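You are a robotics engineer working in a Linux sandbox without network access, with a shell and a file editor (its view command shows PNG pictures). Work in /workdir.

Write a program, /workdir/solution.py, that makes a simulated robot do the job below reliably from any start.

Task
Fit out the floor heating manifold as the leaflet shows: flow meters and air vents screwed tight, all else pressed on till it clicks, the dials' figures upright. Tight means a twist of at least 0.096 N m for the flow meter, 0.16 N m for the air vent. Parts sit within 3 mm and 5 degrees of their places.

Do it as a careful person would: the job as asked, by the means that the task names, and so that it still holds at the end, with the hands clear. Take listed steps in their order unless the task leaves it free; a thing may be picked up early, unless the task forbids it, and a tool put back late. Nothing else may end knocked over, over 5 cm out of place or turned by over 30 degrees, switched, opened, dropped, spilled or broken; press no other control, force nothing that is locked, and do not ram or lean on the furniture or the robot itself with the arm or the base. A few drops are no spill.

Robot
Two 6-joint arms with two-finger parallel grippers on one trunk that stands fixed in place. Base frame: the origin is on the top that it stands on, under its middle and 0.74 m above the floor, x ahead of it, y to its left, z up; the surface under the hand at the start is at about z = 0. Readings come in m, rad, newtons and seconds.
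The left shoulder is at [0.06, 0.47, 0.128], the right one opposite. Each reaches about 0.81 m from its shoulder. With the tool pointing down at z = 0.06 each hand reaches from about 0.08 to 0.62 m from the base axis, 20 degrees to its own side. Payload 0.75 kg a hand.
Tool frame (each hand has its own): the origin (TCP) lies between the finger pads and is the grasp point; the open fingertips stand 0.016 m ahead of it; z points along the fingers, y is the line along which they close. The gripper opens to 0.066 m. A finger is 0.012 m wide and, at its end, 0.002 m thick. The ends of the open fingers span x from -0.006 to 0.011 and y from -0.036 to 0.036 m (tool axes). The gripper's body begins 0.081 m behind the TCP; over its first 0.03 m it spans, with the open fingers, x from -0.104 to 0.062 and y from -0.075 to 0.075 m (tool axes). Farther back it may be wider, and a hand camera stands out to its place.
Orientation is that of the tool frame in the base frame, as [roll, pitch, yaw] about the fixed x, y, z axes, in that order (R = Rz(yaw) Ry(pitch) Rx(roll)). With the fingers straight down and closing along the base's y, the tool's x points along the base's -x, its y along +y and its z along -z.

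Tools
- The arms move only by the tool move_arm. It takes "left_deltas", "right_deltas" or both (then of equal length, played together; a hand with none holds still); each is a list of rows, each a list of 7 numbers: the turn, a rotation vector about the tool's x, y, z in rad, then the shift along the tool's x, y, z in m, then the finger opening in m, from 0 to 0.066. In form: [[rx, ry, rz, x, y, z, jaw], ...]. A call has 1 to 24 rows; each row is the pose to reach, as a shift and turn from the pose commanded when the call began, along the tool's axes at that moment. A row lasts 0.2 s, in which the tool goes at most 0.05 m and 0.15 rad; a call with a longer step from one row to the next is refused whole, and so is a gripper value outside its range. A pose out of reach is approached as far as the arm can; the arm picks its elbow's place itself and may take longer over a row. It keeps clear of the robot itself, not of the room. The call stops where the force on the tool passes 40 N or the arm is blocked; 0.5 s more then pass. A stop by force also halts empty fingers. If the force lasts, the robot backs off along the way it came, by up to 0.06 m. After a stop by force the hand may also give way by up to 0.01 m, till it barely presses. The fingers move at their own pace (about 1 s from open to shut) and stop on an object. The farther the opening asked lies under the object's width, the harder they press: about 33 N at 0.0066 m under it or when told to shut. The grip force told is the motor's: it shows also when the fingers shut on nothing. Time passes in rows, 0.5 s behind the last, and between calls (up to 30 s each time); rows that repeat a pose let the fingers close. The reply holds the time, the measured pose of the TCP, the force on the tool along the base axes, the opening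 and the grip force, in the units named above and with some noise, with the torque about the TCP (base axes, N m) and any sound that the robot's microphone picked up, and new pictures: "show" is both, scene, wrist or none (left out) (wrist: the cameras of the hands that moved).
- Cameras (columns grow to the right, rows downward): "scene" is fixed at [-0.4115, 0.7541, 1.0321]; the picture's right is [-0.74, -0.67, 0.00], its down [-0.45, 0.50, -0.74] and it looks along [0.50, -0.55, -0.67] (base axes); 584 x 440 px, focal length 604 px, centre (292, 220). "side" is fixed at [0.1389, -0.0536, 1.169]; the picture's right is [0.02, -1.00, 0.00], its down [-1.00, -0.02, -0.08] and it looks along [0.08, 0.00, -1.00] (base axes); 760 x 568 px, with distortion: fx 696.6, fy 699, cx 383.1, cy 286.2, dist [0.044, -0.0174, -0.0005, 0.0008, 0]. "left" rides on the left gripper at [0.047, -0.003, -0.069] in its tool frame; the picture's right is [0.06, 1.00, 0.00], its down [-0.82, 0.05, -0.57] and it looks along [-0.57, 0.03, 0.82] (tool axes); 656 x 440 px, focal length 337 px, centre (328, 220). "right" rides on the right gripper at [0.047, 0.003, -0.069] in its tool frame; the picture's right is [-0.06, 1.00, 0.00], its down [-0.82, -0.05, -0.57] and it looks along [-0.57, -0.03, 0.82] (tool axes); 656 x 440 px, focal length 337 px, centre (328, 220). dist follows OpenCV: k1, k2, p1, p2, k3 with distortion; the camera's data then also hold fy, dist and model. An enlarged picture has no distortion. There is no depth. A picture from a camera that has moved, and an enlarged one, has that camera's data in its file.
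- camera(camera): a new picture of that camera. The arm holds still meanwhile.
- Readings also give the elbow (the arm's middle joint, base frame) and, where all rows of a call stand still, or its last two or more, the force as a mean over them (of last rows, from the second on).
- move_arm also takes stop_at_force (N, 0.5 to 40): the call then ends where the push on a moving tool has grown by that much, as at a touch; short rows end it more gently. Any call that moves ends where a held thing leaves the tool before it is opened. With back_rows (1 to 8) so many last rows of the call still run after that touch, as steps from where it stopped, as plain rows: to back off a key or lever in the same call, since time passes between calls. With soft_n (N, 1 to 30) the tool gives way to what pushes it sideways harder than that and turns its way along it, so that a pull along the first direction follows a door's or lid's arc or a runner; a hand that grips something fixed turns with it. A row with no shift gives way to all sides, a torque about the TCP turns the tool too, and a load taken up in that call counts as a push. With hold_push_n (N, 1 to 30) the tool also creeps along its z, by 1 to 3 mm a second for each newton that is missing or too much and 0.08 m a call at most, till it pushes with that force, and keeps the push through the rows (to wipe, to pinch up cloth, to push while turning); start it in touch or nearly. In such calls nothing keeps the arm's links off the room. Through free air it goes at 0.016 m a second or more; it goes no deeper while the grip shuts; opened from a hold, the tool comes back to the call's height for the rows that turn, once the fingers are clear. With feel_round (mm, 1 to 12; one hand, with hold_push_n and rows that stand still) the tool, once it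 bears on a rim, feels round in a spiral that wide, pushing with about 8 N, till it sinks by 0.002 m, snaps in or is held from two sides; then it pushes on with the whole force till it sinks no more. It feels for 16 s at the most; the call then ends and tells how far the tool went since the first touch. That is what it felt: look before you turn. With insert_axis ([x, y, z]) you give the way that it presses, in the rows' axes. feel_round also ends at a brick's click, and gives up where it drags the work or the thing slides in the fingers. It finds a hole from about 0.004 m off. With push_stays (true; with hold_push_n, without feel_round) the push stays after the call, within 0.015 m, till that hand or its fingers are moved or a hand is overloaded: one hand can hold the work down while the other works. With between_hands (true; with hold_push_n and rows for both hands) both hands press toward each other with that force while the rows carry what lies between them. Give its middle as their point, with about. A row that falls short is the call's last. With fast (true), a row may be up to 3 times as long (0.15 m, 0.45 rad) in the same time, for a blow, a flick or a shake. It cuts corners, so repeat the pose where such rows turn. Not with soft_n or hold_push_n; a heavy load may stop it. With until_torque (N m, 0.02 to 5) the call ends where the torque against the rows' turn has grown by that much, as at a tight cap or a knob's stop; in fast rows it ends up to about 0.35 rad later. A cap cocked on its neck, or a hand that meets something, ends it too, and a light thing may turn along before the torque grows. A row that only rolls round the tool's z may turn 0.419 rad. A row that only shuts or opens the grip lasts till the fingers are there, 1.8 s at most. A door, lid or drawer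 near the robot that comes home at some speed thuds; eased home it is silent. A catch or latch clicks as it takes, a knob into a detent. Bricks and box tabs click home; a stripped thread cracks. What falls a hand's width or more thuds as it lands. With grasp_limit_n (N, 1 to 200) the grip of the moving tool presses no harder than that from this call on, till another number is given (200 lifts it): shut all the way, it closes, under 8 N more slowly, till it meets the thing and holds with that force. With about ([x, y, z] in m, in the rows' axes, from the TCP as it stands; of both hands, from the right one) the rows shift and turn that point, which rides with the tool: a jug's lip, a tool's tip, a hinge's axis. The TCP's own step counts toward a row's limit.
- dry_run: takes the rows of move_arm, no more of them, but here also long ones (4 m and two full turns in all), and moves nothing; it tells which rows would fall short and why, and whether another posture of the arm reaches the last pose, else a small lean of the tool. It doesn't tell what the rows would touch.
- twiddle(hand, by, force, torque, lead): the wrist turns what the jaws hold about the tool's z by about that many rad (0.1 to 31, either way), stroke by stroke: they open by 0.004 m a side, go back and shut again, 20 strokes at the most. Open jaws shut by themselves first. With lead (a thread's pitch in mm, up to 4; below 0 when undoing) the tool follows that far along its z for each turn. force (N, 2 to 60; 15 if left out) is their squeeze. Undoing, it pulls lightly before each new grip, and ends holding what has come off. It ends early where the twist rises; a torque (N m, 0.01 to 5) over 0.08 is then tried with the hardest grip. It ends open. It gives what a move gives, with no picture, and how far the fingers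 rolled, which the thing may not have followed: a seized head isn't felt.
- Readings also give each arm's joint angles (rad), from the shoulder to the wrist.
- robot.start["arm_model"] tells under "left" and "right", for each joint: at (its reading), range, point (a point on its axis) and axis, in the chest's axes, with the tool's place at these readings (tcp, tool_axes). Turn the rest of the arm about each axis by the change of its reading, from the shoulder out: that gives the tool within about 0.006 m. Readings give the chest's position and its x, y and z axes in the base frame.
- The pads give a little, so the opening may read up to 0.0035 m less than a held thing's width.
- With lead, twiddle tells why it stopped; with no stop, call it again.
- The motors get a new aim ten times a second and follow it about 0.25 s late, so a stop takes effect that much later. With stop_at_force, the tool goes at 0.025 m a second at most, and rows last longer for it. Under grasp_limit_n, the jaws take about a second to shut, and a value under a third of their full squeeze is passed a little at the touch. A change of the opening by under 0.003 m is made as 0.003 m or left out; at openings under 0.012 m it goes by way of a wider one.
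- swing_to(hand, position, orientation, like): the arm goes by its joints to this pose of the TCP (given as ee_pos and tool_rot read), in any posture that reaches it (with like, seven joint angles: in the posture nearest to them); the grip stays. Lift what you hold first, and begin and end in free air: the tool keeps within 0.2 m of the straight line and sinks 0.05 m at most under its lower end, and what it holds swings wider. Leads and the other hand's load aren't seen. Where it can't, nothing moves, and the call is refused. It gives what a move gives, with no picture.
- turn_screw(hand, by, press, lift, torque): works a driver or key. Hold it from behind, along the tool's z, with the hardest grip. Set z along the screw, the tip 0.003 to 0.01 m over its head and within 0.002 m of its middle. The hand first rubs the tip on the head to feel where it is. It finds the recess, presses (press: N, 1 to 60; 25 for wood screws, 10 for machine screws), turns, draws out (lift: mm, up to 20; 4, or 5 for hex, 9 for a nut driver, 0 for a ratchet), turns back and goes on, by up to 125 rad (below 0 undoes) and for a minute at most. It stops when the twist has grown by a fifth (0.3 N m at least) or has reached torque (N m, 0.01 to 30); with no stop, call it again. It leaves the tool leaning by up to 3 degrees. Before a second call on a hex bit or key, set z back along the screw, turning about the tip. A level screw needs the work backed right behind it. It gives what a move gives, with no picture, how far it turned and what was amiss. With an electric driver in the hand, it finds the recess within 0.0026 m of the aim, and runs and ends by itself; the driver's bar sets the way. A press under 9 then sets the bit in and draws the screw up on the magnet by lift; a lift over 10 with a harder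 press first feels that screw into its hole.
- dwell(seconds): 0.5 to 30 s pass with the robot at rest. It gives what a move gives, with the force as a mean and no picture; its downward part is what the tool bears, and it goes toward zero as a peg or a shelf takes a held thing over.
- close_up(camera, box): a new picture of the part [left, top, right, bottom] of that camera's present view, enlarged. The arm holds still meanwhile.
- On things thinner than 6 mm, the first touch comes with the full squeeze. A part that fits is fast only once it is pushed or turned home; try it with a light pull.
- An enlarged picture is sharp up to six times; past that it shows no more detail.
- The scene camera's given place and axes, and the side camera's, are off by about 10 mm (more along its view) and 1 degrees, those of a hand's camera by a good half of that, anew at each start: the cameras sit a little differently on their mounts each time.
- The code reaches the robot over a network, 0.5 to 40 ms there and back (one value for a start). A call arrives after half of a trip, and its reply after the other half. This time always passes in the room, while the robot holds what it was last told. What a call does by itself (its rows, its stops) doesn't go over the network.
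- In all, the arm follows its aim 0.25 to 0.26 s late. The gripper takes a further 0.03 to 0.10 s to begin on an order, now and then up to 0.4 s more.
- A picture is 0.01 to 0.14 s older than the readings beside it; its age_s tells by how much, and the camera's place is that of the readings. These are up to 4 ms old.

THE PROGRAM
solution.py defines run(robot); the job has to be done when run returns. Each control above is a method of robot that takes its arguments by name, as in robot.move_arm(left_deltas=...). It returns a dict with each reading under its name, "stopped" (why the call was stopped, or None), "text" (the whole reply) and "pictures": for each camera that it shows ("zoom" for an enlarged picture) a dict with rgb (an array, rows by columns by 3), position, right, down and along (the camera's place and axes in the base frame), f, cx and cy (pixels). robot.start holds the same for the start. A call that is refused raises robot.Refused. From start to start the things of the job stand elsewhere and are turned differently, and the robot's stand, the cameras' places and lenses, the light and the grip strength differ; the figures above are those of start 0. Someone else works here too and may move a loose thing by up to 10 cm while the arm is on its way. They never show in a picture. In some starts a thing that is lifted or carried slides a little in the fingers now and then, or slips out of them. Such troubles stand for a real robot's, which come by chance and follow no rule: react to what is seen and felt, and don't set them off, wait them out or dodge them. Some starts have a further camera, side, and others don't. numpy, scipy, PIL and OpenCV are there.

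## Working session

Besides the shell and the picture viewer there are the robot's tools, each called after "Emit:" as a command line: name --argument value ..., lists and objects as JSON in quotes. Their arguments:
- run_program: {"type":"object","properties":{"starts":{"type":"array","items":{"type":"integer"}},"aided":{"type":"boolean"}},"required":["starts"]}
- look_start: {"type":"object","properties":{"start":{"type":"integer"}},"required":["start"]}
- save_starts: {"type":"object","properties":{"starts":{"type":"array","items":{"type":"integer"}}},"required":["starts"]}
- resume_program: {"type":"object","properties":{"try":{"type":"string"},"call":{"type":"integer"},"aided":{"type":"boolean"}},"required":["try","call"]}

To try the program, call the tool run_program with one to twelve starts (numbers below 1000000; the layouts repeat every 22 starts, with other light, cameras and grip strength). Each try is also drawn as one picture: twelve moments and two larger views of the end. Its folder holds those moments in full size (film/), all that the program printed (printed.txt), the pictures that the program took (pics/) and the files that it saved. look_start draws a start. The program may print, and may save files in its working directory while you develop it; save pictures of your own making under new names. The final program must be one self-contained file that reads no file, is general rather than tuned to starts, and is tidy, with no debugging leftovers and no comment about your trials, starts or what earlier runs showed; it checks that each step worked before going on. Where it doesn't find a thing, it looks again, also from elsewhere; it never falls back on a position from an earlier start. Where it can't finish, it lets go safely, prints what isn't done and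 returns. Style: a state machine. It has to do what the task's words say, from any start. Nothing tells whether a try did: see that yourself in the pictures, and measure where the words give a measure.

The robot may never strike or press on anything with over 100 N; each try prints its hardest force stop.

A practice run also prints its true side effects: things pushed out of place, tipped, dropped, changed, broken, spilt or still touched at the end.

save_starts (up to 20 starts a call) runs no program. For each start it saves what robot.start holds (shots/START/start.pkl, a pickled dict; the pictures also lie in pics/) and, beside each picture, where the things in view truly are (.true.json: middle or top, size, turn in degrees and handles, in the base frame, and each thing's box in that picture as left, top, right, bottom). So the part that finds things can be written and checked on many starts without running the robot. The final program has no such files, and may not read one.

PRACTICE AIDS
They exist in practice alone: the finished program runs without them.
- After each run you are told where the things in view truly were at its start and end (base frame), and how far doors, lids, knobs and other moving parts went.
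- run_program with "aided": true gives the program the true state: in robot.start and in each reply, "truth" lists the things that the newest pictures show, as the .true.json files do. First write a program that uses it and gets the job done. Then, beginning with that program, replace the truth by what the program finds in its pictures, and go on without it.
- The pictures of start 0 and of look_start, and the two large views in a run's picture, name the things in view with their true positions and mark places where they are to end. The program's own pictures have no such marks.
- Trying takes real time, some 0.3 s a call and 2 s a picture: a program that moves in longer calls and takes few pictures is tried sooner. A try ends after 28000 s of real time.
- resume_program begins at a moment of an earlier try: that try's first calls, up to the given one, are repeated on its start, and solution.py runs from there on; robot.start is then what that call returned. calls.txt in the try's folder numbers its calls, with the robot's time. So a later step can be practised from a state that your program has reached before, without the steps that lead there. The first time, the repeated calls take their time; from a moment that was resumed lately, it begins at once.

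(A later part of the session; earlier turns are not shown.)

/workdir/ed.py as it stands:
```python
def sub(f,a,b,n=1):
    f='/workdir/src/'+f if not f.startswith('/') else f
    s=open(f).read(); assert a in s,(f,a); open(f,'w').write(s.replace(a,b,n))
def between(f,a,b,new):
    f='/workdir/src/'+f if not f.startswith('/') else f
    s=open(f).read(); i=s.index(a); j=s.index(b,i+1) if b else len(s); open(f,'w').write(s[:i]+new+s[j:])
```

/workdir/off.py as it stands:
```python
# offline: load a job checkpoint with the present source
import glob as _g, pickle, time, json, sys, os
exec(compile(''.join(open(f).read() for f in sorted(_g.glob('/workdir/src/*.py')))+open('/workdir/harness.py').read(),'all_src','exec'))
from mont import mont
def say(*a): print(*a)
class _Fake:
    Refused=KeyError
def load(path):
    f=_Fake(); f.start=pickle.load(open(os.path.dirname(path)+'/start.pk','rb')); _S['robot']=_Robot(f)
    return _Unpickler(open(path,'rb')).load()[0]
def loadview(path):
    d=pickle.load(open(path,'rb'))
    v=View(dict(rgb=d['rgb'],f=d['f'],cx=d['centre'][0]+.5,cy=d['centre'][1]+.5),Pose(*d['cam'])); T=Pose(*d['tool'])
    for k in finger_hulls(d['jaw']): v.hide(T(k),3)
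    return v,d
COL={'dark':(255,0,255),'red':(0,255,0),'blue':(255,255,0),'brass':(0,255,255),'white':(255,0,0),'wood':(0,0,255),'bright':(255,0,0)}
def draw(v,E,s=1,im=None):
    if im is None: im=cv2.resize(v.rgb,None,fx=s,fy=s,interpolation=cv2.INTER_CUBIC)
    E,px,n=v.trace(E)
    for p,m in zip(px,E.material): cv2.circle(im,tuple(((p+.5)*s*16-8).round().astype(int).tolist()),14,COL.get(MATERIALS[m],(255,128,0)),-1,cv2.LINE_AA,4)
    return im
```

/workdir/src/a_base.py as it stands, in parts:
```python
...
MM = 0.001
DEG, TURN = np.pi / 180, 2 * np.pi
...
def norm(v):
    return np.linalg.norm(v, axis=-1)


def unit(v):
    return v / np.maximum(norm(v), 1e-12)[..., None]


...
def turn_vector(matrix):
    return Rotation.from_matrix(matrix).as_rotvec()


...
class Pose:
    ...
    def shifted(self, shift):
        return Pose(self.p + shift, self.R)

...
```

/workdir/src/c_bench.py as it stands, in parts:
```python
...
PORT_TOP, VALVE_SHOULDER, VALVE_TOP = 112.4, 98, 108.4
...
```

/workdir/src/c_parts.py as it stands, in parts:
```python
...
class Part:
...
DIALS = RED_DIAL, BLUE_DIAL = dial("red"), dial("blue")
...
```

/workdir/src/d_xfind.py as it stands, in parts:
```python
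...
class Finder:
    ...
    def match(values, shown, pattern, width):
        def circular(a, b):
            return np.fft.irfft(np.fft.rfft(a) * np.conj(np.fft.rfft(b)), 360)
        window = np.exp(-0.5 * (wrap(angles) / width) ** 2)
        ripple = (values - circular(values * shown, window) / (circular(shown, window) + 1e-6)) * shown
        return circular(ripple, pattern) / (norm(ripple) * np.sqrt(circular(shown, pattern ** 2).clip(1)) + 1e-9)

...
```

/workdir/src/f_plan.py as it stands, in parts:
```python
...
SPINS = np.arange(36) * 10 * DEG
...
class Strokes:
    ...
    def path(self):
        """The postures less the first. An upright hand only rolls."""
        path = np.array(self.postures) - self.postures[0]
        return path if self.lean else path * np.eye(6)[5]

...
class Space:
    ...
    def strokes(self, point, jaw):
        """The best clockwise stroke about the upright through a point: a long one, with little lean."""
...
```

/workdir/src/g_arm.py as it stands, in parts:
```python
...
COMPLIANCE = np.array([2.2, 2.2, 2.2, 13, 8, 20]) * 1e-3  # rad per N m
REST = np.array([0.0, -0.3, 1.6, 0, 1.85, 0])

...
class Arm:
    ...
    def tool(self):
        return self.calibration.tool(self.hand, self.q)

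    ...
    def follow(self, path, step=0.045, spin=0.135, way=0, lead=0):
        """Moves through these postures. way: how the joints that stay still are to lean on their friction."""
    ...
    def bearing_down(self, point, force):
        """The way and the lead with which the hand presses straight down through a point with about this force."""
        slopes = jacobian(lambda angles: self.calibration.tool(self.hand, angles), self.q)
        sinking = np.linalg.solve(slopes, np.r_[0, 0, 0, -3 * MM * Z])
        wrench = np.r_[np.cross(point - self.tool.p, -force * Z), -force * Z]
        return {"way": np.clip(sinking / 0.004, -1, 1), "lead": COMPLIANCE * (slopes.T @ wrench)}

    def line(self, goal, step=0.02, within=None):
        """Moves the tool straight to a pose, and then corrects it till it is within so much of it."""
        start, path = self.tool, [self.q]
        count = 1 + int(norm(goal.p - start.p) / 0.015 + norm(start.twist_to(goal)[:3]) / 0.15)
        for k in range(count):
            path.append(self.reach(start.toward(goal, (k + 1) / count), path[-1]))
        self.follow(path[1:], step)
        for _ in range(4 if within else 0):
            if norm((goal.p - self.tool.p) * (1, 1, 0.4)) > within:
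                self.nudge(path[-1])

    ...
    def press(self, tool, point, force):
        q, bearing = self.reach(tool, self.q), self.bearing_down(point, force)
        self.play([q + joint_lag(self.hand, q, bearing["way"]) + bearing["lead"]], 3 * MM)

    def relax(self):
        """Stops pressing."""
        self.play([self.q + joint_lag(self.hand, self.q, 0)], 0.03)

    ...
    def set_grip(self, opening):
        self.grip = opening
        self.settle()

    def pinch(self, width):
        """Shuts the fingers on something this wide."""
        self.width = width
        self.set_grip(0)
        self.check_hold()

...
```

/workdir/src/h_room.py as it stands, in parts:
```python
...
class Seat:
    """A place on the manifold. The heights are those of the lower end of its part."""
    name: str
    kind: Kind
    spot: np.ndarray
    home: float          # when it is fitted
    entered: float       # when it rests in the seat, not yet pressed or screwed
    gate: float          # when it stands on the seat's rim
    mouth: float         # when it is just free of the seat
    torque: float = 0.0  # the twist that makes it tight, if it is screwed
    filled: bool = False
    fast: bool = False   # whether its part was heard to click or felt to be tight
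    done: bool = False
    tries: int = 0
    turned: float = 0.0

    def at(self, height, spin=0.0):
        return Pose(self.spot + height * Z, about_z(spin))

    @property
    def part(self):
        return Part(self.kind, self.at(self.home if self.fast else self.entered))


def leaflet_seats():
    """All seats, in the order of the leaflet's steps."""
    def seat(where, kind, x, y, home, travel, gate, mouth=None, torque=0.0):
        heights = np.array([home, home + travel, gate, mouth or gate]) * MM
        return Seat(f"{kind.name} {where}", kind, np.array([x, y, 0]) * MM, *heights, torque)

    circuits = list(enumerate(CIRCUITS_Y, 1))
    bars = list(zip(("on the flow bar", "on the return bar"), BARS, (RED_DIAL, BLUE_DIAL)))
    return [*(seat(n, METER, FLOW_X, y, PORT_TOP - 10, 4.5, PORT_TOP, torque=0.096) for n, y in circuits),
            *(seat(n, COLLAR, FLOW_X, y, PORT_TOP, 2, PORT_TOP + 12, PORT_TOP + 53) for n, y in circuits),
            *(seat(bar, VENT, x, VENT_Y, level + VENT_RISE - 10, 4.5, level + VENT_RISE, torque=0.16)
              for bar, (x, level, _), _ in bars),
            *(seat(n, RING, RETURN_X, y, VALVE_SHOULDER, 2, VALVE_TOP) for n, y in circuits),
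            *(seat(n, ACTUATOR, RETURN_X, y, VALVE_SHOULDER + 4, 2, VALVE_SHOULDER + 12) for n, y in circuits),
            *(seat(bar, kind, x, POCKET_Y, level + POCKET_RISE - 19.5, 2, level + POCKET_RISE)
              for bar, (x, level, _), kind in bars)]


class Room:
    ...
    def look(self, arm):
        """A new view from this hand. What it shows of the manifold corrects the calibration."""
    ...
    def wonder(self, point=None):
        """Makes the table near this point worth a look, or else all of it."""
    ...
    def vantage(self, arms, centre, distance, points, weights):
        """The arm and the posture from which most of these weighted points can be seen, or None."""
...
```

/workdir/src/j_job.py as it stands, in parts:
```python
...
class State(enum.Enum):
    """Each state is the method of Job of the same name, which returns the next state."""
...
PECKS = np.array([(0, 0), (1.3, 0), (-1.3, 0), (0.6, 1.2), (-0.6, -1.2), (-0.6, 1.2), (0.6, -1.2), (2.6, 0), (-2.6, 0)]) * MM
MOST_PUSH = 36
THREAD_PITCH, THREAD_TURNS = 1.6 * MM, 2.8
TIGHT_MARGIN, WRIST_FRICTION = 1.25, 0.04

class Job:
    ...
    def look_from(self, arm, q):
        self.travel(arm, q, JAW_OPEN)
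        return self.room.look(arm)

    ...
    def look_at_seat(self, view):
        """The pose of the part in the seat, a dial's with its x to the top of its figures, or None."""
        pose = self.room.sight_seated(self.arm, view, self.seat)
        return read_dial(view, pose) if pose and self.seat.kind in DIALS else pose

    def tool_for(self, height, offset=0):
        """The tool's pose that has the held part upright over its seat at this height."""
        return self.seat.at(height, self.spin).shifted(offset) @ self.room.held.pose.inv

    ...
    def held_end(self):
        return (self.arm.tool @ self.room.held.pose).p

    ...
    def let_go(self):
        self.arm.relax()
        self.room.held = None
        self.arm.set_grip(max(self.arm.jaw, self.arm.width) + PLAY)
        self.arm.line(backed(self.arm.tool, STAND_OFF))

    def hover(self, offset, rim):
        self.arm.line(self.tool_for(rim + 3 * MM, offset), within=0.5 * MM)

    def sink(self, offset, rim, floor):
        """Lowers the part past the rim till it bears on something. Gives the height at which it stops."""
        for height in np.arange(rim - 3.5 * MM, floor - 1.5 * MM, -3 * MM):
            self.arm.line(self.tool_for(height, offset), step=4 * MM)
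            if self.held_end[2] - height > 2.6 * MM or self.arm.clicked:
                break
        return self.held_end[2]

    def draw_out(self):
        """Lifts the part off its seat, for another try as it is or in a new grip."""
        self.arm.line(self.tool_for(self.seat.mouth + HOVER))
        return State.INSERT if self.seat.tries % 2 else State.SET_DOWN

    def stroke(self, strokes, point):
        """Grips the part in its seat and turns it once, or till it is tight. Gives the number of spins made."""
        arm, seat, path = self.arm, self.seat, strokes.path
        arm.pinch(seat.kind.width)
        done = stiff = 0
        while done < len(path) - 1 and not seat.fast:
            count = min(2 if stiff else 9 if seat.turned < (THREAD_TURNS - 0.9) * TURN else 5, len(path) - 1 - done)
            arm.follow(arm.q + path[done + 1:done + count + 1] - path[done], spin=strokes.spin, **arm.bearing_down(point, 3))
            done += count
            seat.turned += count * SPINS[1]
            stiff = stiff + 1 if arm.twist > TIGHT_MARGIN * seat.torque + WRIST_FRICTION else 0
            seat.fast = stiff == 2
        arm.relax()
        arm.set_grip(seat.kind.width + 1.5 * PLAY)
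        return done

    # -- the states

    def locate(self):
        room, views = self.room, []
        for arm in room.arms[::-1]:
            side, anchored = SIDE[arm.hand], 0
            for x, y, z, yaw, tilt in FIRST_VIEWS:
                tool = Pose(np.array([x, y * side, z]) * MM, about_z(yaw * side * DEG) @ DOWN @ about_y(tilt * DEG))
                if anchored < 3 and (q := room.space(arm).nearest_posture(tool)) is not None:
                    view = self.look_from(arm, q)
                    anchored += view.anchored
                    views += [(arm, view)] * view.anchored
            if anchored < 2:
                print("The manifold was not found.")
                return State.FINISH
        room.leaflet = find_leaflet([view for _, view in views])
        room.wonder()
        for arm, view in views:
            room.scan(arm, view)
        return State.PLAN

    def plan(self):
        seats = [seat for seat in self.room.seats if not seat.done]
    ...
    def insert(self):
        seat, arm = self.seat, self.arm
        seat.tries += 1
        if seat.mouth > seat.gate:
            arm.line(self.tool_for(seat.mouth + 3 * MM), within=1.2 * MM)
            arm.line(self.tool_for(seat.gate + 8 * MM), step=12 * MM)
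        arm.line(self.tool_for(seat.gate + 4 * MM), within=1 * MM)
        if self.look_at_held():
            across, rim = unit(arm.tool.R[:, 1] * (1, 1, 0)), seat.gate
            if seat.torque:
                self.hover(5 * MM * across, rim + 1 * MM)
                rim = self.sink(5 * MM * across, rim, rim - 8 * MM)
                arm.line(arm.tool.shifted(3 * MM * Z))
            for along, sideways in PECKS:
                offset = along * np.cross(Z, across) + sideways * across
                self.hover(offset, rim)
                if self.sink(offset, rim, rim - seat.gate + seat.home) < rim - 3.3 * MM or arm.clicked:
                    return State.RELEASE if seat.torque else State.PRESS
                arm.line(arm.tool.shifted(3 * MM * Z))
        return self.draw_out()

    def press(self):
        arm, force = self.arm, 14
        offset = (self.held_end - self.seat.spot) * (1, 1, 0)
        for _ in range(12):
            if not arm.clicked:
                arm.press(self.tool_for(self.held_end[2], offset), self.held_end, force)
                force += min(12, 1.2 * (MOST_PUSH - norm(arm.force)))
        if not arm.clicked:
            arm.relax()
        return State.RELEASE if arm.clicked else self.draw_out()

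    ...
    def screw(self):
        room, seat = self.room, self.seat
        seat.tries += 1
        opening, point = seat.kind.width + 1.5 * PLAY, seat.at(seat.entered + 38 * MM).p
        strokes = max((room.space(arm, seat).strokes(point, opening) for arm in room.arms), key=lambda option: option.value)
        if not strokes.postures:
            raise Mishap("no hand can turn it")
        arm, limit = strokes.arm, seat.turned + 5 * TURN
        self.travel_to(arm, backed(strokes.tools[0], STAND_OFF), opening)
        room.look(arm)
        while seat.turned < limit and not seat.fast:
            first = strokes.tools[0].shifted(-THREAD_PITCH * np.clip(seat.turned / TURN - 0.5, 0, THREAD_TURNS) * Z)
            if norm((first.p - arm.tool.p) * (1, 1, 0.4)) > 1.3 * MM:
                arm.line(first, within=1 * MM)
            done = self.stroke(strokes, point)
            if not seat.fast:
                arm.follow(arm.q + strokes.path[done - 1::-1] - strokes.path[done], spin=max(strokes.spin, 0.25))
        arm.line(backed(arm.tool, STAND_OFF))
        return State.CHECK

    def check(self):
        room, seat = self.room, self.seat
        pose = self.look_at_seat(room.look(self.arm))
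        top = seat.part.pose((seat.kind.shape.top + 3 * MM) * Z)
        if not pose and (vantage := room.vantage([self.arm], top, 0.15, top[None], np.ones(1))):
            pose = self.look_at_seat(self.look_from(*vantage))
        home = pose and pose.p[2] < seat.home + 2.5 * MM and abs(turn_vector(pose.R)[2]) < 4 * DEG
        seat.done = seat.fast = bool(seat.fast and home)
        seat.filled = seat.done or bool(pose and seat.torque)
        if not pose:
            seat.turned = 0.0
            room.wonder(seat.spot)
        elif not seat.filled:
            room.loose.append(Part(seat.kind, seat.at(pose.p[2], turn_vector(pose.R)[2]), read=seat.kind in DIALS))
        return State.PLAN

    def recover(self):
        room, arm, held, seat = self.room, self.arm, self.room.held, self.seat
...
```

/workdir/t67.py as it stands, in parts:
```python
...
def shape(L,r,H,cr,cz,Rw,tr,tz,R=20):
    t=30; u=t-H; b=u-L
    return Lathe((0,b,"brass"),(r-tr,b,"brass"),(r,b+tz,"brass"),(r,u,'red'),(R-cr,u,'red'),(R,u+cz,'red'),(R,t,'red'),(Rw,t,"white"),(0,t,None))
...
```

```bash
cd /workdir && cat t39.py; python3 t39.py runs/032_start10 39 47; cat src/e_hand.py
```

```text
exec(open('off.py').read())
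run=sys.argv[1]; a,b=map(int,sys.argv[2:4])
f=open(run+'/moves.pk','rb')
np.set_printoptions(precision=1,suppress=True)
while True:
    try: c,st,h,aims,q,F,T,jaw,clk=pickle.load(f)
    except EOFError: break
    if a<=c<=b:
        print(c,len(aims),'aim',forward(h,aims[-1]).p*1e3,'got',forward(h,q).p*1e3,'q',q/DEG,'lag',(aims[-1]-q)*1e3,'%.1f'%clk)
39 2 aim [410.  -94.7 169.7] got [408.5 -95.3 158.3] q [-46.7  43.1  55.2 -56.6  53.4  74.6] lag [  1.7 -19.5   7.7  -9.5 -11.7   7. ] 58.5
40 3 aim [410.3 -94.2 166.8] got [409.5 -94.5 153. ] q [-46.7  43.2  56.  -56.8  52.7  75.3] lag [  1.1 -20.4   1.1  -5.3  -5.6  -1.5] 59.6
41 1 aim [410.3 -94.2 166.8] got [409.5 -94.5 152.9] q [-46.7  43.2  56.  -56.8  52.7  75.3] lag [  1.1 -20.6   1.1  -5.3  -5.5  -1.7] 60.3
43 2 aim [413.  -94.8 169.3] got [410.9 -94.5 157.2] q [-46.5  43.2  55.4 -56.7  53.   75.1] lag [  3.2  -8.6 -15.1  -4.3   4.3   1.3] 61.5
44 5 aim [412.2 -92.6 160.1] got [410.4 -92.5 150.6] q [-46.4  43.4  56.  -56.8  53.2  75.7] lag [ 2.4 -9.  -8.2 -3.   0.8 -4.3] 63.0
45 5 aim [415.5 -94.5 166.7] got [412.6 -93.4 154.4] q [-46.4  43.4  55.2 -56.5  53.2  75. ] lag [  1.7 -10.2 -11.   -6.3  -6.9  -0.1] 64.6
46 7 aim [410.3 -94.2 180. ] got [412.  -93.6 152.4] q [-46.4  43.4  55.8 -57.1  52.9  75.6] lag [ -2.5 -39.   -4.2  -3.1  -2.7  -4. ] 66.5
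47 4 aim [410.3 -94.7 186.2] got [412.2 -93.5 156. ] q [-46.4  43.4  55.  -56.4  53.4  74.8] lag [ -2.7 -39.9  -7.7  -8.   -2.7   3.8] 67.9


# ---------------------------------------------------------------- arm and hand

HANDS = ("left", "right")
SIDE = {"left": 1, "right": -1}
UPPER_ARM, FOREARM, HAND_LENGTH = np.array([0.05955, 0, 0.3]), 0.3, 0.1998
JOINT_RANGE = np.array([[-3.05, 3.05], [-1.81, 1.22], [0.04, 3.10], [-3.05, 3.05], [0.2, 2.19], [-3.05, 3.05]]).T


def shoulder(hand):
    return np.array([0.06, 0.47 * SIDE[hand], 0.128])


def links(hand, q):
    """Upper arm, forearm and tool at these six joint angles, as poses of shoulder, elbow and TCP."""
    upper = Pose(shoulder(hand), about_z(q[0]) @ about_y(q[1]))
    fore = upper @ Pose(UPPER_ARM, about_y(q[2]))
    wrist = fore @ Pose(FOREARM * Z, about_z(q[3]) @ about_y(q[4]) @ about_z(q[5]))
    return upper, fore, wrist.shifted(HAND_LENGTH * wrist.axis)


def forward(hand, q):
    return links(hand, q)[2]


def inverse(hand, pose):
    """The joint angles for a pose of the TCP, elbow up, or None where the arm is too short."""
    x, y, z = pose.p - HAND_LENGTH * pose.axis - shoulder(hand)
    upper, offset = math.hypot(*UPPER_ARM), math.atan2(UPPER_ARM[0], UPPER_ARM[2])
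    cosine = (x * x + y * y + z * z - upper ** 2 - FOREARM ** 2) / (2 * upper * FOREARM)
    if abs(cosine) > 1:
        return None
    bend, waist = math.acos(cosine), math.atan2(y, x)
    lean = math.atan2(math.hypot(x, y), z) - math.atan2(FOREARM * math.sin(bend), upper + FOREARM * cosine)
    M = (about_z(waist) @ about_y(lean + bend)).T @ pose.R
    return np.array([waist, lean - offset, bend + offset, math.atan2(M[1, 2], M[0, 2]),
                     math.acos(min(1, max(-1, M[2, 2]))), math.atan2(M[2, 1], -M[2, 0])])


def jacobian(function, values, step=1e-5):
    """How the pose that a function gives turns and shifts with each of its values."""
    here = function(values)
    columns = []
    for nudge in step * np.eye(len(values)):
        there = function(values + nudge)
        spin = there.R @ here.R.T
        columns.append(np.r_[spin[2, 1], spin[0, 2], spin[1, 0], there.p - here.p] / step)
    return np.array(columns).T


# Cross sections of a finger in mm, in tool axes: z, x from and to, y from and to beyond the half opening.
FINGER = np.array([[16, -0.5, 9.5, -0.6, 2], [0, -6, 13, 0.8, 7.5], [-30, -15.7, 18.9, 3.5, 20.3],
                   [-44, -22, 28, 5, 29], [-66, -26, 33, 5.5, 29]]) * MM


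def finger_hulls(jaw):
    """The corners of the fingers' outer and inner halves, in tool axes."""
    return [np.array([[x, side * (y + jaw / 2), z] for z, *rest in sections for x in rest[:2] for y in rest[2:]])
            for sections in (FINGER[:3], FINGER[2:]) for side in (-1, 1)]


def finger_edges(jaw):
    """The outlines of the fingers as the hand's own camera sees them, in tool axes."""
    pieces = []
    for side in (-1, 1):
        inner, outer, tip, back, front = (np.array([x * MM, side * (y * MM + jaw / 2), z * MM]) for x, y, z in (
            (-0.5, -0.6, 14.6), (9.5, -0.6, 14.6), (9.5, 0.1, 14.6), (-15.7, 3.5, -31.4), (18.9, 20.3, -31.4)))
        for start, end, inward, count in ((tip, front, -side * Y - X, 24), (inner, outer, side * Y - Z, 8),
                                          (inner, back, side * Y + X, 24)):
            share = (np.arange(count)[:, None] + 0.7) / (count + 0.4)
            pieces.append(Edges.of(start + share * (end - start), unit(end - start), inward, "bright"))
    return Edges.join(pieces)


def picture_pose(picture):
    axes = np.array([picture["right"], picture["down"], picture["along"]]).T
    return Pose(picture["position"], Rotation.from_matrix(axes).as_matrix())


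def read_pose(reply, hand):
    return Pose(reply[f"{hand}_ee_pos"], Rotation.from_euler("xyz", reply[f"{hand}_tool_rot"]).as_matrix())


def joint_signs(hand):
    return np.array([-SIDE[hand], 1, 1, -SIDE[hand], 1, -SIDE[hand]])


def read_joints(reply, hand):
    """The six joint readings, refined by the finer reading of the tool's pose."""
    q = np.delete(reply[f"{hand}_joint angles"], 2) * joint_signs(hand)
    weights = np.r_[1, 1, 1, 3, 3, 3]
    slopes = weights[:, None] * jacobian(lambda angles: forward(hand, angles), q)
    miss = weights * forward(hand, q).twist_to(read_pose(reply, hand))
    return q + np.linalg.solve(slopes.T @ slopes + 0.5 * np.eye(6), slopes.T @ miss)


class Calibration:
    """A Kalman filter on where the hands and their cameras truly are, in the manifold's frame.

    Its state is the manifold's place (x, y, z, turn) and, for each hand, the offsets of
    the joints, the error of the camera's mount and a small error that holds near one posture only.
    """
    NEARBY = np.r_[[0.12 * DEG] * 3, [0.5 * MM] * 3]
    FLOOR = np.diag(np.r_[[0.05 * DEG] * 3, [0.15 * MM] * 3] ** 2)

    def __init__(self, start):
        per_hand = np.r_[np.array([1.2, 1, 1.2, 3, 3, 3, 0.5, 0.5, 0.3]) * DEG, [5 * MM] * 3, self.NEARBY]
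        self.covariance = np.diag(np.r_[0.05, 0.08, 1 * MM, 2 * DEG, per_hand, per_hand] ** 2)
        self.state = np.r_[0.33, -0.05, np.zeros(38)]
        self.slot = {hand: [slice(4 + 18 * i + k, 10 + 18 * i + k) for k in (0, 6, 12)] for i, hand in enumerate(HANDS)}
        self.drawn = {hand: read_pose(start, hand).inv @ picture_pose(start["pictures"][hand]) for hand in HANDS}
        self.posture = {hand: np.zeros(6) for hand in HANDS}

    def bench(self, state=None):
        state = self.state if state is None else state
        return Pose(state[:3], about_z(state[3]))

    def offsets(self, hand):
        return self.state[self.slot[hand][0]]

    def nearness(self, hand, q):
        return math.exp(-((q - self.posture[hand]) ** 2).sum() / 0.5)

    def tool(self, hand, q, state=None):
        """Where the TCP is when the joints read q."""
        state = self.state if state is None else state
        offsets, _, nearby = (state[part] for part in self.slot[hand])
        pose = self.bench(state).inv @ forward(hand, q + offsets)
        return pose.twisted(nearby * self.nearness(hand, q), pose.p)

    def mount(self, hand, state=None):
        state = self.state if state is None else state
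        return self.drawn[hand].twisted(state[self.slot[hand][1]], self.drawn[hand].p)

    def camera(self, hand, q, state=None):
        return self.tool(hand, q, state) @ self.mount(hand, state)

    def joints(self, hand, pose):
        """What the joints read when the TCP is at this pose, or None where the arm is too short."""
        offsets, _, nearby = (self.state[part] for part in self.slot[hand])
        q = inverse(hand, self.bench() @ pose)
        if q is not None and (nearness := self.nearness(hand, q - offsets)) > 0.01:
            q = inverse(hand, self.bench() @ pose.twisted(-nearness * nearby, pose.p))
        return None if q is None else q - offsets

    def move_to(self, hand, q):
        part, kept = self.slot[hand][2], self.nearness(hand, q)
        self.state[part] *= kept
        self.covariance[part] *= kept
        self.covariance[:, part] *= kept
        self.covariance[part, part] += np.diag(self.NEARBY ** 2) * (1 - kept ** 2)
        self.posture[hand] = q

    def loosen(self, hand):
        """Allows for a hand being farther off than the earlier views suggest."""
        extra = np.zeros(len(self.state))
        extra[self.slot[hand][0]], extra[self.slot[hand][2]] = 0.25 * DEG, 8 * self.NEARBY
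        self.covariance = self.covariance + np.diag(extra ** 2)

    def seeming(self, camera_at, pivot):
        """Where a fixed point would seem to be to the camera as now believed, given the true state."""
        believed = camera_at(self.state)
        return lambda state: believed @ camera_at(state).inv @ Pose(pivot)

    def spread(self, camera_at, pivot):
        slopes = jacobian(self.seeming(camera_at, pivot), self.state)
        return np.linalg.cholesky(slopes @ self.covariance @ slopes.T + self.FLOOR)

    def absorb(self, camera_at, pivot, fit):
        """Takes in the fit of a model that is known to lie at the origin."""
        seeming, seen = self.seeming(camera_at, pivot), fit.pose @ Pose(pivot)
        information = np.linalg.solve(np.eye(6) + fit.information @ self.FLOOR, fit.information)
        state = self.state
        for _ in range(3):
            slopes = jacobian(seeming, state)
            cross = self.covariance @ slopes.T
            gain = cross @ np.linalg.solve(np.eye(6) + information @ slopes @ cross, information)
            state = self.state + gain @ (seeming(state).twist_to(seen) + slopes @ (state - self.state))
        covariance = self.covariance - gain @ cross.T
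        self.state, self.covariance = state, (covariance + covariance.T) / 2
```

```bash
cd /workdir && cat > tm.py <<'EOF'
import sys,re,collections,glob
T=collections.Counter();N=collections.Counter()
for d in sys.argv[1:]:
    last=None
    for l in open(d+'/dev.txt'):
        m=re.match(r'(\d+) #\d+ ([A-Z_]+) ',l)
        if m:
            t=int(m[1])
            if last: T[last[1]]+=t-last[0];N[last[1]]+=1
            last=(t,m[2])
for k in T: print(k,N[k],T[k],'%.1f'%(T[k]/N[k]))
EOF
python3 tm.py runs/032* runs/031*; python3 t39.py runs/032_start3 146 181 | cut -c1-200; sed -n 146,181p runs/032_start3/calls.txt | tr '\n' ';'
```

```text
146 12 aim [311.7 469.8 316.9] got [312.7 470.  314.8] q [  0.1 -17.6  91.6  -0.2 106.5  -0.2] lag [ -0.7 -10.1   1.5  -0.   -5.   -0.3] 213.6
147 13 aim [ 281.6 -403.6   59.8] got [ 278.7 -404.4   61.1] q [ 23.3   5.1 123.3  -7.7  80.1 165.9] lag [ 0.8  9.  -7.6 -2.7 -4.1  7.6] 216.8
148 1 aim [ 281.6 -403.6   59.8] got [ 278.2 -404.6   60.6] q [ 23.3   5.1 123.4  -7.7  80.  166. ] lag [ 0.7  8.5 -9.6 -2.5 -3.   7.2] 217.5
150 3 aim [ 270.8 -412.6   35.4] got [ 268.1 -411.2   35.6] q [ 23.1   6.6 127.7  -8.2  74.3 166.4] lag [-8.2  3.6 -5.6 -3.  -1.4  6.2] 218.8
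151 1 aim [ 270.8 -412.6   35.4] got [ 268.  -411.2   35.6] q [ 23.1   6.6 127.7  -8.2  74.2 166.4] lag [-8.1  3.6 -5.9 -3.  -1.3  6.2] 219.5
153 2 aim [ 273.5 -410.7   34.9] got [ 268.7 -411.    33.1] q [ 23.    7.  127.7  -8.1  73.7 166.8] lag [ -6.5  -1.  -12.5  -0.9   0.7  -2.1] 220.5
154 2 aim [ 273.3 -412.    35.9] got [ 269.3 -412.5   33.1] q [ 22.5   7.  127.7  -8.1  73.7 166.5] lag [ -3.6   0.8 -15.5  -1.2  10.7  -3. ] 221.4
155 5 aim [ 264.4 -417.9   20.7] got [ 262.  -418.6   20.5] q [ 22.1   7.8 130.2  -8.7  70.7 166.8] lag [ 1.   2.  -6.2 -2.3 -1.   2.2] 223.0
156 1 aim [ 264.4 -417.9   20.7] got [ 261.9 -418.7   20.1] q [ 22.1   7.9 130.2  -8.7  70.6 166.9] lag [ 1.1  0.6 -6.4 -2.1 -0.1  2.1] 224.1
157 4 aim [ 265.9 -416.6   61.7] got [ 260.1 -418.9   56.4] q [ 22.1   2.3 128.3  -8.2  78.1 165.4] lag [  0.8 -14.4 -15.2  -1.    2.2  -0.4] 225.4
158 1 aim [ 265.9 -416.6   61.7] got [ 260.3 -418.9   56.5] q [ 22.1   2.3 128.3  -8.2  78.1 165.5] lag [  0.3 -14.2 -15.    0.1   2.2  -0.8] 226.1
161 35 aim [360.2  50.2 221.9] got [358.5  48.3 198.4] q [59.5 28.9 59.4  2.  61.3 -1.5] lag [ -0.7 -21.1 -26.7  -1.   -0.7   0.9] 234.3
162 1 aim [360.2  50.2 221.9] got [359.   48.  198.5] q [59.4 28.9 59.4  2.  61.3 -1.5] lag [  0.2 -20.9 -26.7  -0.3  -0.8   0. ] 235.1
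164 3 aim [364.2  50.9 196.7] got [360.3  49.  189.7] q [59.5 28.9 61.3  1.7 59.  -1.2] lag [ -3.    5.5 -27.6  -3.4   8.5   1.7] 236.3
165 3 aim [366.5  52.2 199.6] got [361.6  49.7 190.5] q [59.4 29.4 60.1  1.5 59.9 -1.2] lag [ -5.    6.6 -35.    0.3   9.4  -4.8] 237.4
166 3 aim [367.2  53.1 202.6] got [361.7  51.9 193.5] q [59.4 29.7 59.2  1.9 60.3 -1.2] lag [ -6.7   1.9 -26.   -0.1   2.7  -6.1] 238.6
167 7 aim [366.1  47.3 214.5] got [362.8  50.  192.3] q [59.3 29.5 59.8  1.5 60.  -1.4] lag [ -7.  -33.6  -2.9   0.3  -8.3  -4.2] 240.5
168 6 aim [363.1  51.8 160.7] got [360.5  49.9 157.1] q [59.5 29.4 66.6  1.7 53.  -1.4] lag [ -3.7   2.5 -12.1   6.1  -2.9  -0.6] 242.2
169 2 aim [365.5  53.5 162.1] got [359.9  51.  153.1] q [59.5 29.9 66.6  2.1 52.9 -1.4] lag [ -4.9  -3.2 -14.2  -3.1 -13.2   0.3] 243.2
170 3 aim [368.4  52.8 161.3] got [363.   52.3 152.4] q [59.4 29.9 67.   1.9 51.5 -1.4] lag [ -6.1  -1.6 -21.3  -5.1   6.4  -0.8] 244.3
171 2 aim [367.8  51.3 161.5] got [362.3  49.6 150.4] q [59.4 29.9 67.   1.7 52.4 -1.4] lag [ -5.5  -0.5 -29.3  -3.5   9.8   0.2] 245.2
172 3 aim [367.1  52.8 164.4] got [361.6  50.3 154.1] q [59.3 29.9 66.3  2.2 53.1 -1.6] lag [ -4.8  -0.1 -25.6  -3.4   0.9   2.7] 246.3
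173 6 aim [366.8  50.  154. ] got [362.7  50.3 146.7] q [59.4 30.1 67.5  1.7 51.5 -1.1] lag [ -5.8  -1.8 -18.6  -1.4  11.2  -2.6] 248.1
174 1 aim [366.8  50.  154. ] got [362.7  50.1 146.5] q [59.4 30.1 67.6  1.7 51.5 -1.1] lag [ -5.7  -1.5 -19.7  -1.4  11.9  -2.5] 248.8
176 2 aim [366.5  52.4 162. ] got [362.2  50.  149.3] q [59.4 30.4 66.2  1.8 53.3 -1.6] lag [ -4.4  -2.4 -30.8   0.9  10.6  -3.3] 249.9
177 3 aim [368.5  52.2 164. ] got [363.3  49.6 152.5] q [59.3 30.4 65.5  1.8 54.1 -1.8] lag [ -5.5  -0.1 -30.3   0.7   6.3  -0.1] 251.0
178 3 aim [370.2  54.9 164.5] got [364.1  51.3 154. ] q [59.3 30.5 65.4  1.7 53.6 -1.4] lag [ -6.    1.8 -28.2   1.4  -3.1   1. ] 252.1
179 8 aim [367.3  48.2 150.7] got [363.5  50.3 149. ] q [59.2 30.6 66.   1.9 53.3 -1.2] lag [-6.7  1.7 -9.7 -2.  10.9 -9.4] 254.3
180 4 aim [368.6  49.3 156.2] got [363.   49.9 149.5] q [59.3 30.6 65.7  1.9 53.8 -1.7] lag [ -7.2   0.6 -20.5  -5.2  10.8  -6.7] 255.6
146 213.6 s move_arm;147 216.8 s move_arm;148 217.5 s move_arm;149 217.5 s camera;150 218.8 s move_arm;151 219.5 s move_arm;152 219.5 s camera;153 220.5 s move_arm;154 221.4 s move_arm;155 223.0 s move_arm;156 224.1 s move_arm;157 225.4 s move_arm;158 226.1 s move_arm;159 226.2 s camera;160 230.4 s move_arm;161 234.3 s move_arm;162 235.1 s move_arm;163 235.1 s camera;164 236.3 s move_arm;165 237.4 s move_arm;166 238.6 s move_arm;167 240.5 s move_arm;168 242.2 s move_arm;169 243.2 s move_arm;170 244.3 s move_arm;171 245.2 s move_arm;172 246.3 s move_arm;173 248.1 s move_arm;174 248.8 s move_arm;175 248.8 s camera;176 249.9 s move_arm;177 251.0 s move_arm;178 252.1 s move_arm;179 254.3 s move_arm;180 255.6 s move_arm;181 264.5 s move_arm;Traceback (most recent call last):
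  File "/workdir/tm.py", line 5, in <module>
    for l in open(d+'/dev.txt'):
             ~~~~^^^^^^^^^^^^^^
FileNotFoundError: [Errno 2] No such file or directory: 'runs/031_start10/dev.txt'
```

```bash
cd /workdir && rm -rf src_bak3 && cp -r src src_bak3 && cat ed.py && python3 - <<'EOF'
exec(open('ed.py').read())
J='src/j_job.py'
between(J,'        arm.pinch(seat.kind.width)\n        done = stiff','        arm.relax()\n        arm.set_grip(seat.kind.width + 1.5','''        arm.pinch(seat.kind.width)
        done = 0
        while done < len(path) - 1 and not seat.fast:
            slack = seat.turned < (THREAD_TURNS - 0.9) * TURN
            count = min(9 if slack else 2 if seat.stiff else 5, len(path) - 1 - done)
            arm.follow(arm.q + path[done + 1:done + count + 1] - path[done], spin=strokes.spin, **arm.bearing_down(point, 3))
            done += count
            seat.turned += count * SPINS[1]
            if slack:
                seat.idle_twists += (arm.twist,)
            elif arm.twist - np.median(seat.idle_twists) > TIGHT_MARGIN * seat.torque * math.cos(strokes.lean):
                seat.stiff += 1
            seat.fast = seat.stiff >= 3
''')
sub(J,'TIGHT_MARGIN, WRIST_FRICTION = 1.25, 0.04','TIGHT_MARGIN = 1.25')
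sub('src/h_room.py','''    turned: float = 0.0
''','''    turned: float = 0.0
    idle_twists: tuple = (WRIST_FRICTION,)  # what the wrist read while the part turned freely
    stiff: int = 0                          # how often it has read a tight part's twist
''')
sub('src/g_arm.py','REST = np.array','WRIST_FRICTION = 0.04  # N m\nREST = np.array')
sub('src/g_arm.py','range(4 if within else 0)','range(3 if within else 0)')
sub('src/h_room.py','PORT_TOP - 10, 4.5, PORT_TOP','PORT_TOP - 10, 5.5, PORT_TOP')
sub(J,'seat.entered + 38 * MM','seat.entered + 41 * MM')
sub(J,'''        seat.tries += 1
        opening, point''','''        seat.tries, seat.stiff = seat.tries + 1, 0
        opening, point''')
sub(J,'''    def draw_out(self):''','''    def push(self, force):
        """Presses the part straight down from where it is."""
        offset = (self.held_end - self.seat.spot) * (1, 1, 0)
        self.arm.press(self.tool_for(self.held_end[2], offset), self.held_end, force)

    def feel_rim(self, across):
        """The height at which the part stands on the seat's rim, going by the arm's readings."""
        gate = self.seat.gate
        for offset in (5 * MM * across, -5 * MM * across):
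            self.hover(offset, gate + 1 * MM)
            rim = self.sink(offset, gate, gate - 5 * MM)
            self.arm.line(self.tool_for(gate + 3 * MM, offset))
            if rim > gate - 2.5 * MM:
                return rim
        return gate

    def peck(self, offset, rim):
        """Tries the part on its seat at this offset. Tells whether it went in."""
        self.hover(offset, rim)
        depth = rim - self.sink(offset, rim, rim - self.seat.gate + self.seat.home)
        if 1.2 * MM < depth < ENTRY and not self.arm.clicked:
            self.push(16)
            depth = rim - self.held_end[2]
        if depth < ENTRY and not self.arm.clicked:
            self.arm.line(self.arm.tool.shifted((max(depth, 0) + 3 * MM) * Z))
        return depth >= ENTRY or self.arm.clicked

    def draw_out(self):''')
sub(J,'MOST_PUSH = 36\n','ENTRY = 3.3 * MM  # how far under the rim a part has to get\nFIRM_PUSH, HARDEST_PUSH = 36, 48\n')
between(J,'            across, rim = unit(','        return self.draw_out()\n\n    def press','''            across = unit(arm.tool.R[:, 1] * (1, 1, 0))
            rim = self.feel_rim(across) if seat.torque else seat.gate
            if any(self.peck(along * np.cross(Z, across) + sideways * across, rim) for along, sideways in PECKS):
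                return State.RELEASE if seat.torque else State.PRESS
''')
between(J,'        arm, force = self.arm, 14','        if not arm.clicked:\n            arm.relax()','''        arm, force, limit = self.arm, 18, min(FIRM_PUSH + 4 * (self.seat.tries - 1), HARDEST_PUSH)
        for _ in range(10):
            if not arm.clicked and self.held_end[2] > self.seat.home - 6 * MM:
                self.push(force)
                force += min(12, 1.2 * (limit - norm(arm.force)))
''')
between(J,'        pose = self.look_at_seat(room.look(self.arm))','        return State.PLAN\n\n    def recover','''        pose = self.look_at_seat(room.look(self.arm))
        if not self.sits_well(pose):
            top = seat.part.pose((seat.kind.shape.top + 3 * MM) * Z)
            if vantage := room.vantage([self.arm], top, 0.15, top[None], np.ones(1)):
                pose = self.look_at_seat(self.look_from(*vantage)) or pose
        threaded = bool(pose) and (0 < seat.turned < 4 * TURN or seat.stiff > 0)
        seat.filled = self.sits_well(pose) or threaded
        seat.done = seat.fast = seat.fast and self.sits_well(pose)
        if not seat.filled:
            seat.turned, seat.stiff = 0.0, 0
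            if pose:
                room.loose.append(Part(seat.kind, seat.at(pose.p[2], turn_vector(pose.R)[2]), read=seat.kind in DIALS))
            else:
                room.wonder(seat.spot)
''')
sub(J,'''    def tool_for(self''','''    def sits_well(self, pose):
        """Whether a part in this pose is as far in as it should be by now, and square."""
        seat = self.seat
        if not pose or not (seat.fast or seat.torque):
            return False
        return bool(pose.p[2] < (seat.home + 3 * MM if seat.fast else seat.gate - 1.5 * MM) and abs(turn_vector(pose.R)[2]) < 4 * DEG)

    def tool_for(self''')
EOF
sed -n '/def press/,/def release/p' src/j_job.py; cat runs/032_start4/printed.txt | tail -5; cat src/d_xfind.py
```

```text
def sub(f,a,b,n=1):
    f='/workdir/src/'+f if not f.startswith('/') else f
    s=open(f).read(); assert a in s,(f,a); open(f,'w').write(s.replace(a,b,n))
def between(f,a,b,new):
    f='/workdir/src/'+f if not f.startswith('/') else f
    s=open(f).read(); i=s.index(a); j=s.index(b,i+1) if b else len(s); open(f,'w').write(s[:i]+new+s[j:])
    def press(self):
        arm, force = self.arm, 14
        offset = (self.held_end - self.seat.spot) * (1, 1, 0)
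        for _ in range(12):
            if not arm.clicked:
                arm.press(self.tool_for(self.held_end[2], offset), self.held_end, force)
                force += min(12, 1.2 * (MOST_PUSH - norm(arm.force)))
        if not arm.clicked:
            arm.relax()
        return State.RELEASE if arm.clicked else self.draw_out()

    def release(self):


# ---------------------------------------------------------------- finding loose parts

# For each material, the mean and the spread of red over green, blue over green and brightness,
# all as logarithms and against the colour of the table ("bright").
COLOURS = np.array([
    [(-0.03, 0.07, -1.10), (0.055, 0.07, 0.38)],
    [(0.80, -0.06, -0.90), (0.24, 0.12, 0.50)],
    [(-0.45, 0.50, -0.30), (0.18, 0.18, 0.45)],
    [(0.20, -0.65, -0.45), (0.12, 0.22, 0.50)],
    [(-0.03, 0.085, 0.15), (0.04, 0.035, 0.30)],
    [(0.08, -0.17, 0.15), (0.055, 0.08, 0.25)],
    [(0.00, -0.01, -0.10), (0.025, 0.025, 0.28)]], np.float32)
DARK, WHITE, WOOD, TABLE = map(MATERIALS.index, ("dark", "white", "wood", "bright"))
TOPS = ((0.0, None), (BOARD_TOP * MM, Solids(BENCH_SOLIDS[:1])), (BLOCK_TOP * MM, Solids(BENCH_SOLIDS[1:2])))


def well_seen(points, eye):
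    distance = norm(points - eye)
    return (distance < 0.5) & (eye[2] - points[..., 2] > 0.5 * distance)


def best_of(parts):
    return max(filter(None, parts), key=lambda part: part.merit, default=None)


class Finder:
    """Finds loose parts in one view: by their colours first, and then by their edges."""

    def __init__(self, view, standing, on_table):
        """standing: the solids that are no loose parts. on_table(points): whether they lie where parts can be."""
        self.view, self.eye, self.standing = view, view.camera.p, Solids(standing)
        hand = view.hidden.copy()
        for hull in self.standing.hulls()[2:] + BENCH_CAPS:
            view.hide(hull, 3)
        self.blocked = view.hidden > 0
        for hull in self.standing.hulls()[:2]:
            view.hide(hull, 1)
        bare, view.hidden = view.hidden == 0, hand
        pixels = np.stack(np.meshgrid(*map(np.arange, view.size)), -1)[::4, ::4]
        points = view.on_level(pixels, 0)
        ground = cv2.resize((on_table(points) & well_seen(points, self.eye)).astype(np.uint8), view.size) > 0
        smooth = cv2.GaussianBlur(view.rgb.astype(np.float32), (0, 0), 0.8)
        table = bare & ground if (bare & ground).sum() > 5000 else hand == 0
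        logs = np.log((smooth + 8) / (np.median(smooth[table][::7], 0) + 8))
        colour = logs @ np.float32([[1, 0, 1 / 3], [-1, -1, 1 / 3], [0, 1, 1 / 3]])
        odds = np.array([(1 + (((colour - mean) / spread) ** 2).sum(2) / 6) ** -4.5 / spread.prod() ** 0.7
                         for mean, spread in COLOURS])
        self.odds = odds / odds.sum(0)
        self.odds[DARK] += self.odds[WHITE] * np.clip(0.7 - 4 * colour[..., 2], 0, 1)  # gloss on black
        self.seeds = (self.odds[WOOD] + self.odds[TABLE] < 0.3) & ground & ~self.blocked

    def edges_of(self, kind):
        def edges_at(pose):
            edges = kind.shape.edges(pose, self.eye)
            return edges[~self.standing.covers(edges.point, self.eye)]
        return edges_at

    def colour_match(self, part):
        """The share of the part that is in sight, and the share of that which has the part's colours."""
        points, materials, areas = part.kind.shape.seen_dots(part.pose, self.eye)
        pixels = self.view.project(points)
        seen = self.view.shows(pixels) & ~self.standing.covers(points, self.eye)
        odds = self.view.at(self.odds.transpose(1, 2, 0), pixels)[np.arange(len(points)), materials]
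        return (areas * seen).sum() / (areas.sum() + 1e-9), (areas * seen * odds).sum() / ((areas * seen).sum() + 1e-9)

    def dropped(self, part, level):
        """The part slid along the line of sight till it lies on this level."""
        ray = part.middle - self.eye
        return Part(part.kind, part.pose.shifted(ray * (level - part.lowest) / ray[2]))

    def refine(self, part, least_in_sight=0.35):
        """The part moved onto its edges, or None where it is not seen."""
        tips = part.propped or part.kind in DIALS and 0.1 < part.tilt < 1.2
        tipping = unit(np.cross(Z, part.pose.axis)) * tips
        spread = np.c_[np.diag([0.02, 0.02, 0.12, 4 * MM, 4 * MM, 1.5 * MM]), np.r_[0.1 * tipping, 0, 0, 0]]
        fit = self.view.fit(self.edges_of(part.kind), part.pose, part.middle, spread, (6, 6, 3) if tips else (6, 3))
        found = Part(part.kind, fit.pose)
        in_sight, match = self.colour_match(found)
        if in_sight < least_in_sight or match < 0.5 or fit.share < 0.45 or match + fit.share < 1.2:
            return None
        spin = part.pose.twist_to(fit.pose)[:3]
        pose = part.pose.turned(spin @ tipping * tipping, part.middle).turned(spin[2] * Z, part.middle)
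        found = self.dropped(Part(part.kind, pose.shifted(found.middle - part.middle)), part.lowest)
        found.doubt = norm(found.middle - self.eye) ** 2 * 0.05 / in_sight ** 2
        if part.propped and part.kind not in DIALS and not -5 * MM < self.room_round(found) < 4 * MM:
            return None
        found.merit = match * fit.share * in_sight ** 0.3 * found.likelihood
        return found

    def room_round(self, part):
        return self.standing.gaps(part.pose(part.kind.shape.dots[0][::3])).min()

    def again(self, part):
        """The part, if it is still about where it was."""
        reach = (10 * MM + part.doubt) * self.view.f / norm(part.middle - self.eye)
        found = [self.refine(part)]
        if not found[0] or found[0].merit < 0.6:
            for points, pixels in self.view.search(self.edges_of(part.kind)(part.pose), reach, keep=2):
                before, after = (self.view.on_level(where.mean(0), part.middle[2])
                                 for where in (self.view.project(points), pixels))
                found.append(self.refine(Part(part.kind, part.pose.shifted(after - before))))
        return best_of(found)

    def claim(self, part):
        """Takes the part's pixels out of the search."""
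        outline = cv2.convexHull(self.view.project(part.pose(part.kind.shape.hull)).round().astype(np.int32))
        mask = cv2.fillConvexPoly(np.zeros(self.seeds.shape, np.uint8), outline, 1)
        self.blocked |= mask > 0
        self.seeds &= cv2.dilate(mask, np.ones((7, 7))) == 0

    def guesses(self, seed, kinds):
        """The kinds and poses that best explain the colours round a pixel."""
        view, margin = self.view, 200
        evidence = np.where(self.blocked, 0, 1.7 * self.odds[:WOOD] - 0.7 + 0.5 * self.odds[WOOD])
        evidence = np.pad(evidence, ((0, 0), (margin, margin), (margin, margin)))
        steps = np.arange(-27, 28, 3) * MM
        shifts = np.array([(x, y, 0) for x in steps for y in steps if math.hypot(x, y) < 28 * MM])
        odds, guesses = self.odds[:WOOD, seed[1], seed[0]], []
        for kind in kinds:
            if odds[kind.shape.dots[2]].max() < 0.5 * odds.max():
                continue
            for tilt in kind.rests:
                middle = view.on_level(seed, kind.at_rest(Z, tilt, 0).middle[2])
                slides = np.rint(view.project(middle + shifts) - view.project(middle)).astype(int)
                best = (0, kind, None)
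                for bearing in np.arange(0, 180 if kind.two_way else 360, 18 if tilt % 180 else 360) * DEG:
                    pose = kind.at_rest(middle, tilt, bearing).pose
                    points, materials, areas = kind.shape.seen_dots(pose, self.eye, 2)
                    pixels = np.rint(view.project(points)).astype(int) + slides[:, None] + margin
                    pixels = np.clip(pixels, 0, view.size + 2 * margin - 1)
                    scores = evidence[materials, pixels[..., 1], pixels[..., 0]] @ areas
                    if scores.max() > best[0]:
                        best = (scores.max(), kind, pose.shifted(shifts[scores.argmax()]))
                guesses.append(best)
        guesses.sort(key=lambda guess: -guess[0])
        return [Part(kind, pose) for score, kind, pose in guesses[:4] if score > max(3, 0.55 * guesses[0][0])]

    def lies(self, part):
        """The ways for a part to lie that seem much the same to the camera: on any top, or propped on its edge."""
        for level, top in TOPS:
            there = self.dropped(part, level)
            carried = top is None or top.gaps(there.middle[None] * (1, 1, 0)).min() < 0
            if carried and self.room_round(there) > -6 * MM:
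                yield there
        if part.kind in (METER, VENT) and part.tilt > 1 and self.room_round(part) < -2 * MM:
            tipping = unit(np.cross(Z, part.pose.axis))
            for angle in np.outer(np.arange(8, 37, 4), (-1, 1)).ravel() * DEG:
                there = self.dropped(Part(part.kind, part.pose.turned(angle * tipping, part.middle)), 0)
                if self.room_round(there) > -2 * MM:
                    yield there
                    break

    def new_parts(self, kinds):
        """The parts of these kinds among the pixels not yet claimed."""
        parts = []
        for _ in range(24):
            thick = cv2.GaussianBlur(self.seeds.astype(np.float32), (0, 0), 3) * self.seeds
            seed = np.array(np.unravel_index(thick.argmax(), thick.shape))[::-1]
            if thick.max() < 0.4:
                break
            found = best_of(self.refine(there, 0.5) for guess in self.guesses(seed, kinds) for there in self.lies(guess))
            found = found if found and found.merit > 0.42 else None
            if found:
                parts.append(found)
                self.claim(found)
            radius = (4 if found else 14) * MM * self.view.f / norm(self.view.on_level(seed, 0.02) - self.eye)
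            self.seeds &= cv2.circle(np.ones(thick.shape, np.uint8), seed.tolist(), int(radius) + 1, 0, -1) > 0
        return parts


def find_leaflet(views):
    """The leaflet's pose, as the one at which its border is most clearly brighter inside than outside."""
    def votes(poses):
        total = np.zeros(len(poses))
        sides = [np.array([pose(LEAFLET_BORDER.point + side * LEAFLET_BORDER.out) for pose in poses]) for side in (-gap, gap)]
        for view in views:
            hand = view.hidden.copy()
            for hull in BENCH.hulls():
                view.hide(hull, 2)
            inside, outside = (view.project(side) for side in sides)
            grey = cv2.GaussianBlur(view.smooth[..., 2], (0, 0), 1.0)
            step = np.clip(view.at(grey, inside) - view.at(grey, outside), -0.12, 0.12) - 0.03
            total += (step * view.shows(inside) * view.shows(outside)).sum(1)
            view.hidden = hand
        return total

    best, span = np.array([0.24, 0, 0]), np.array([0.09, 0.1, 10 * DEG])
    for counts, gap in (((21, 23, 11), 7 * MM), ((9, 9, 9), 3 * MM)):
        grid = np.stack(np.meshgrid(*map(np.linspace, best - span, best + span, counts)), -1).reshape(-1, 3)
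        scores = votes([Pose([x, y, 0], about_z(angle)) for x, y, angle in grid])
        best, span = grid[scores.argmax()], 2.4 * span / (np.array(counts) - 1)
    return Pose([*best[:2], 0], about_z(best[2]))


def read_dial(view, pose):
    """A dial's pose, turned about its axis till its x is the top of its figures, or None if they are not clear.

    Its face has a tick every 15 degrees up to 120 either side of the top, and a figure or the unit every 60.
    """
    angles = np.arange(360) * DEG
    radial = np.c_[np.cos(angles), np.sin(angles), 0 * angles]

    def ink(inner, outer):
        pixels = view.project(pose(np.linspace(inner, outer, 9)[:, None, None] * MM * radial + RED_DIAL.shape.top * Z))
        red = cv2.remap(view.smooth[..., 0], pixels.astype(np.float32), None, cv2.INTER_LINEAR).mean(0)
        shown = view.shows(pixels).all(0)
        return -np.log(red + 0.01), shown

    def match(values, shown, pattern, width):
        def circular(a, b):
            return np.fft.irfft(np.fft.rfft(a) * np.conj(np.fft.rfft(b)), 360)
        window = np.exp(-0.5 * (wrap(angles) / width) ** 2)
        ripple = (values - circular(values * shown, window) / (circular(shown, window) + 1e-6)) * shown
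        return circular(ripple, pattern) / (norm(ripple) * np.sqrt(circular(shown, pattern ** 2).clip(1)) + 1e-9)

    ticks = match(*ink(13.6, 15.4), np.cos(24 * angles) * np.sign(126 * DEG - np.abs(wrap(angles))), 8 * DEG)
    figures = match(*ink(7.5, 12), np.cos(6 * angles), 30 * DEG)
    scores = ticks + 0.5 * figures
    best = scores.argmax()
    rival = scores[np.abs(wrap(angles - angles[best])) > 10 * DEG].max()
    if ticks[best] < 0.35 or scores[best] - rival < 0.08:
        return None
    before, here, after = ticks[np.arange(best - 1, best + 2) % 360]
    return pose @ Pose(R=about_z((best + np.clip(0.5 * (before - after) / min(before - 2 * here + after, -1e-6), -1, 1)) * DEG))Traceback (most recent call last):
  File "<stdin>", line 3, in <module>
  File "<string>", line 6, in between
FileNotFoundError: [Errno 2] No such file or directory: '/workdir/src/src/j_job.py'
```

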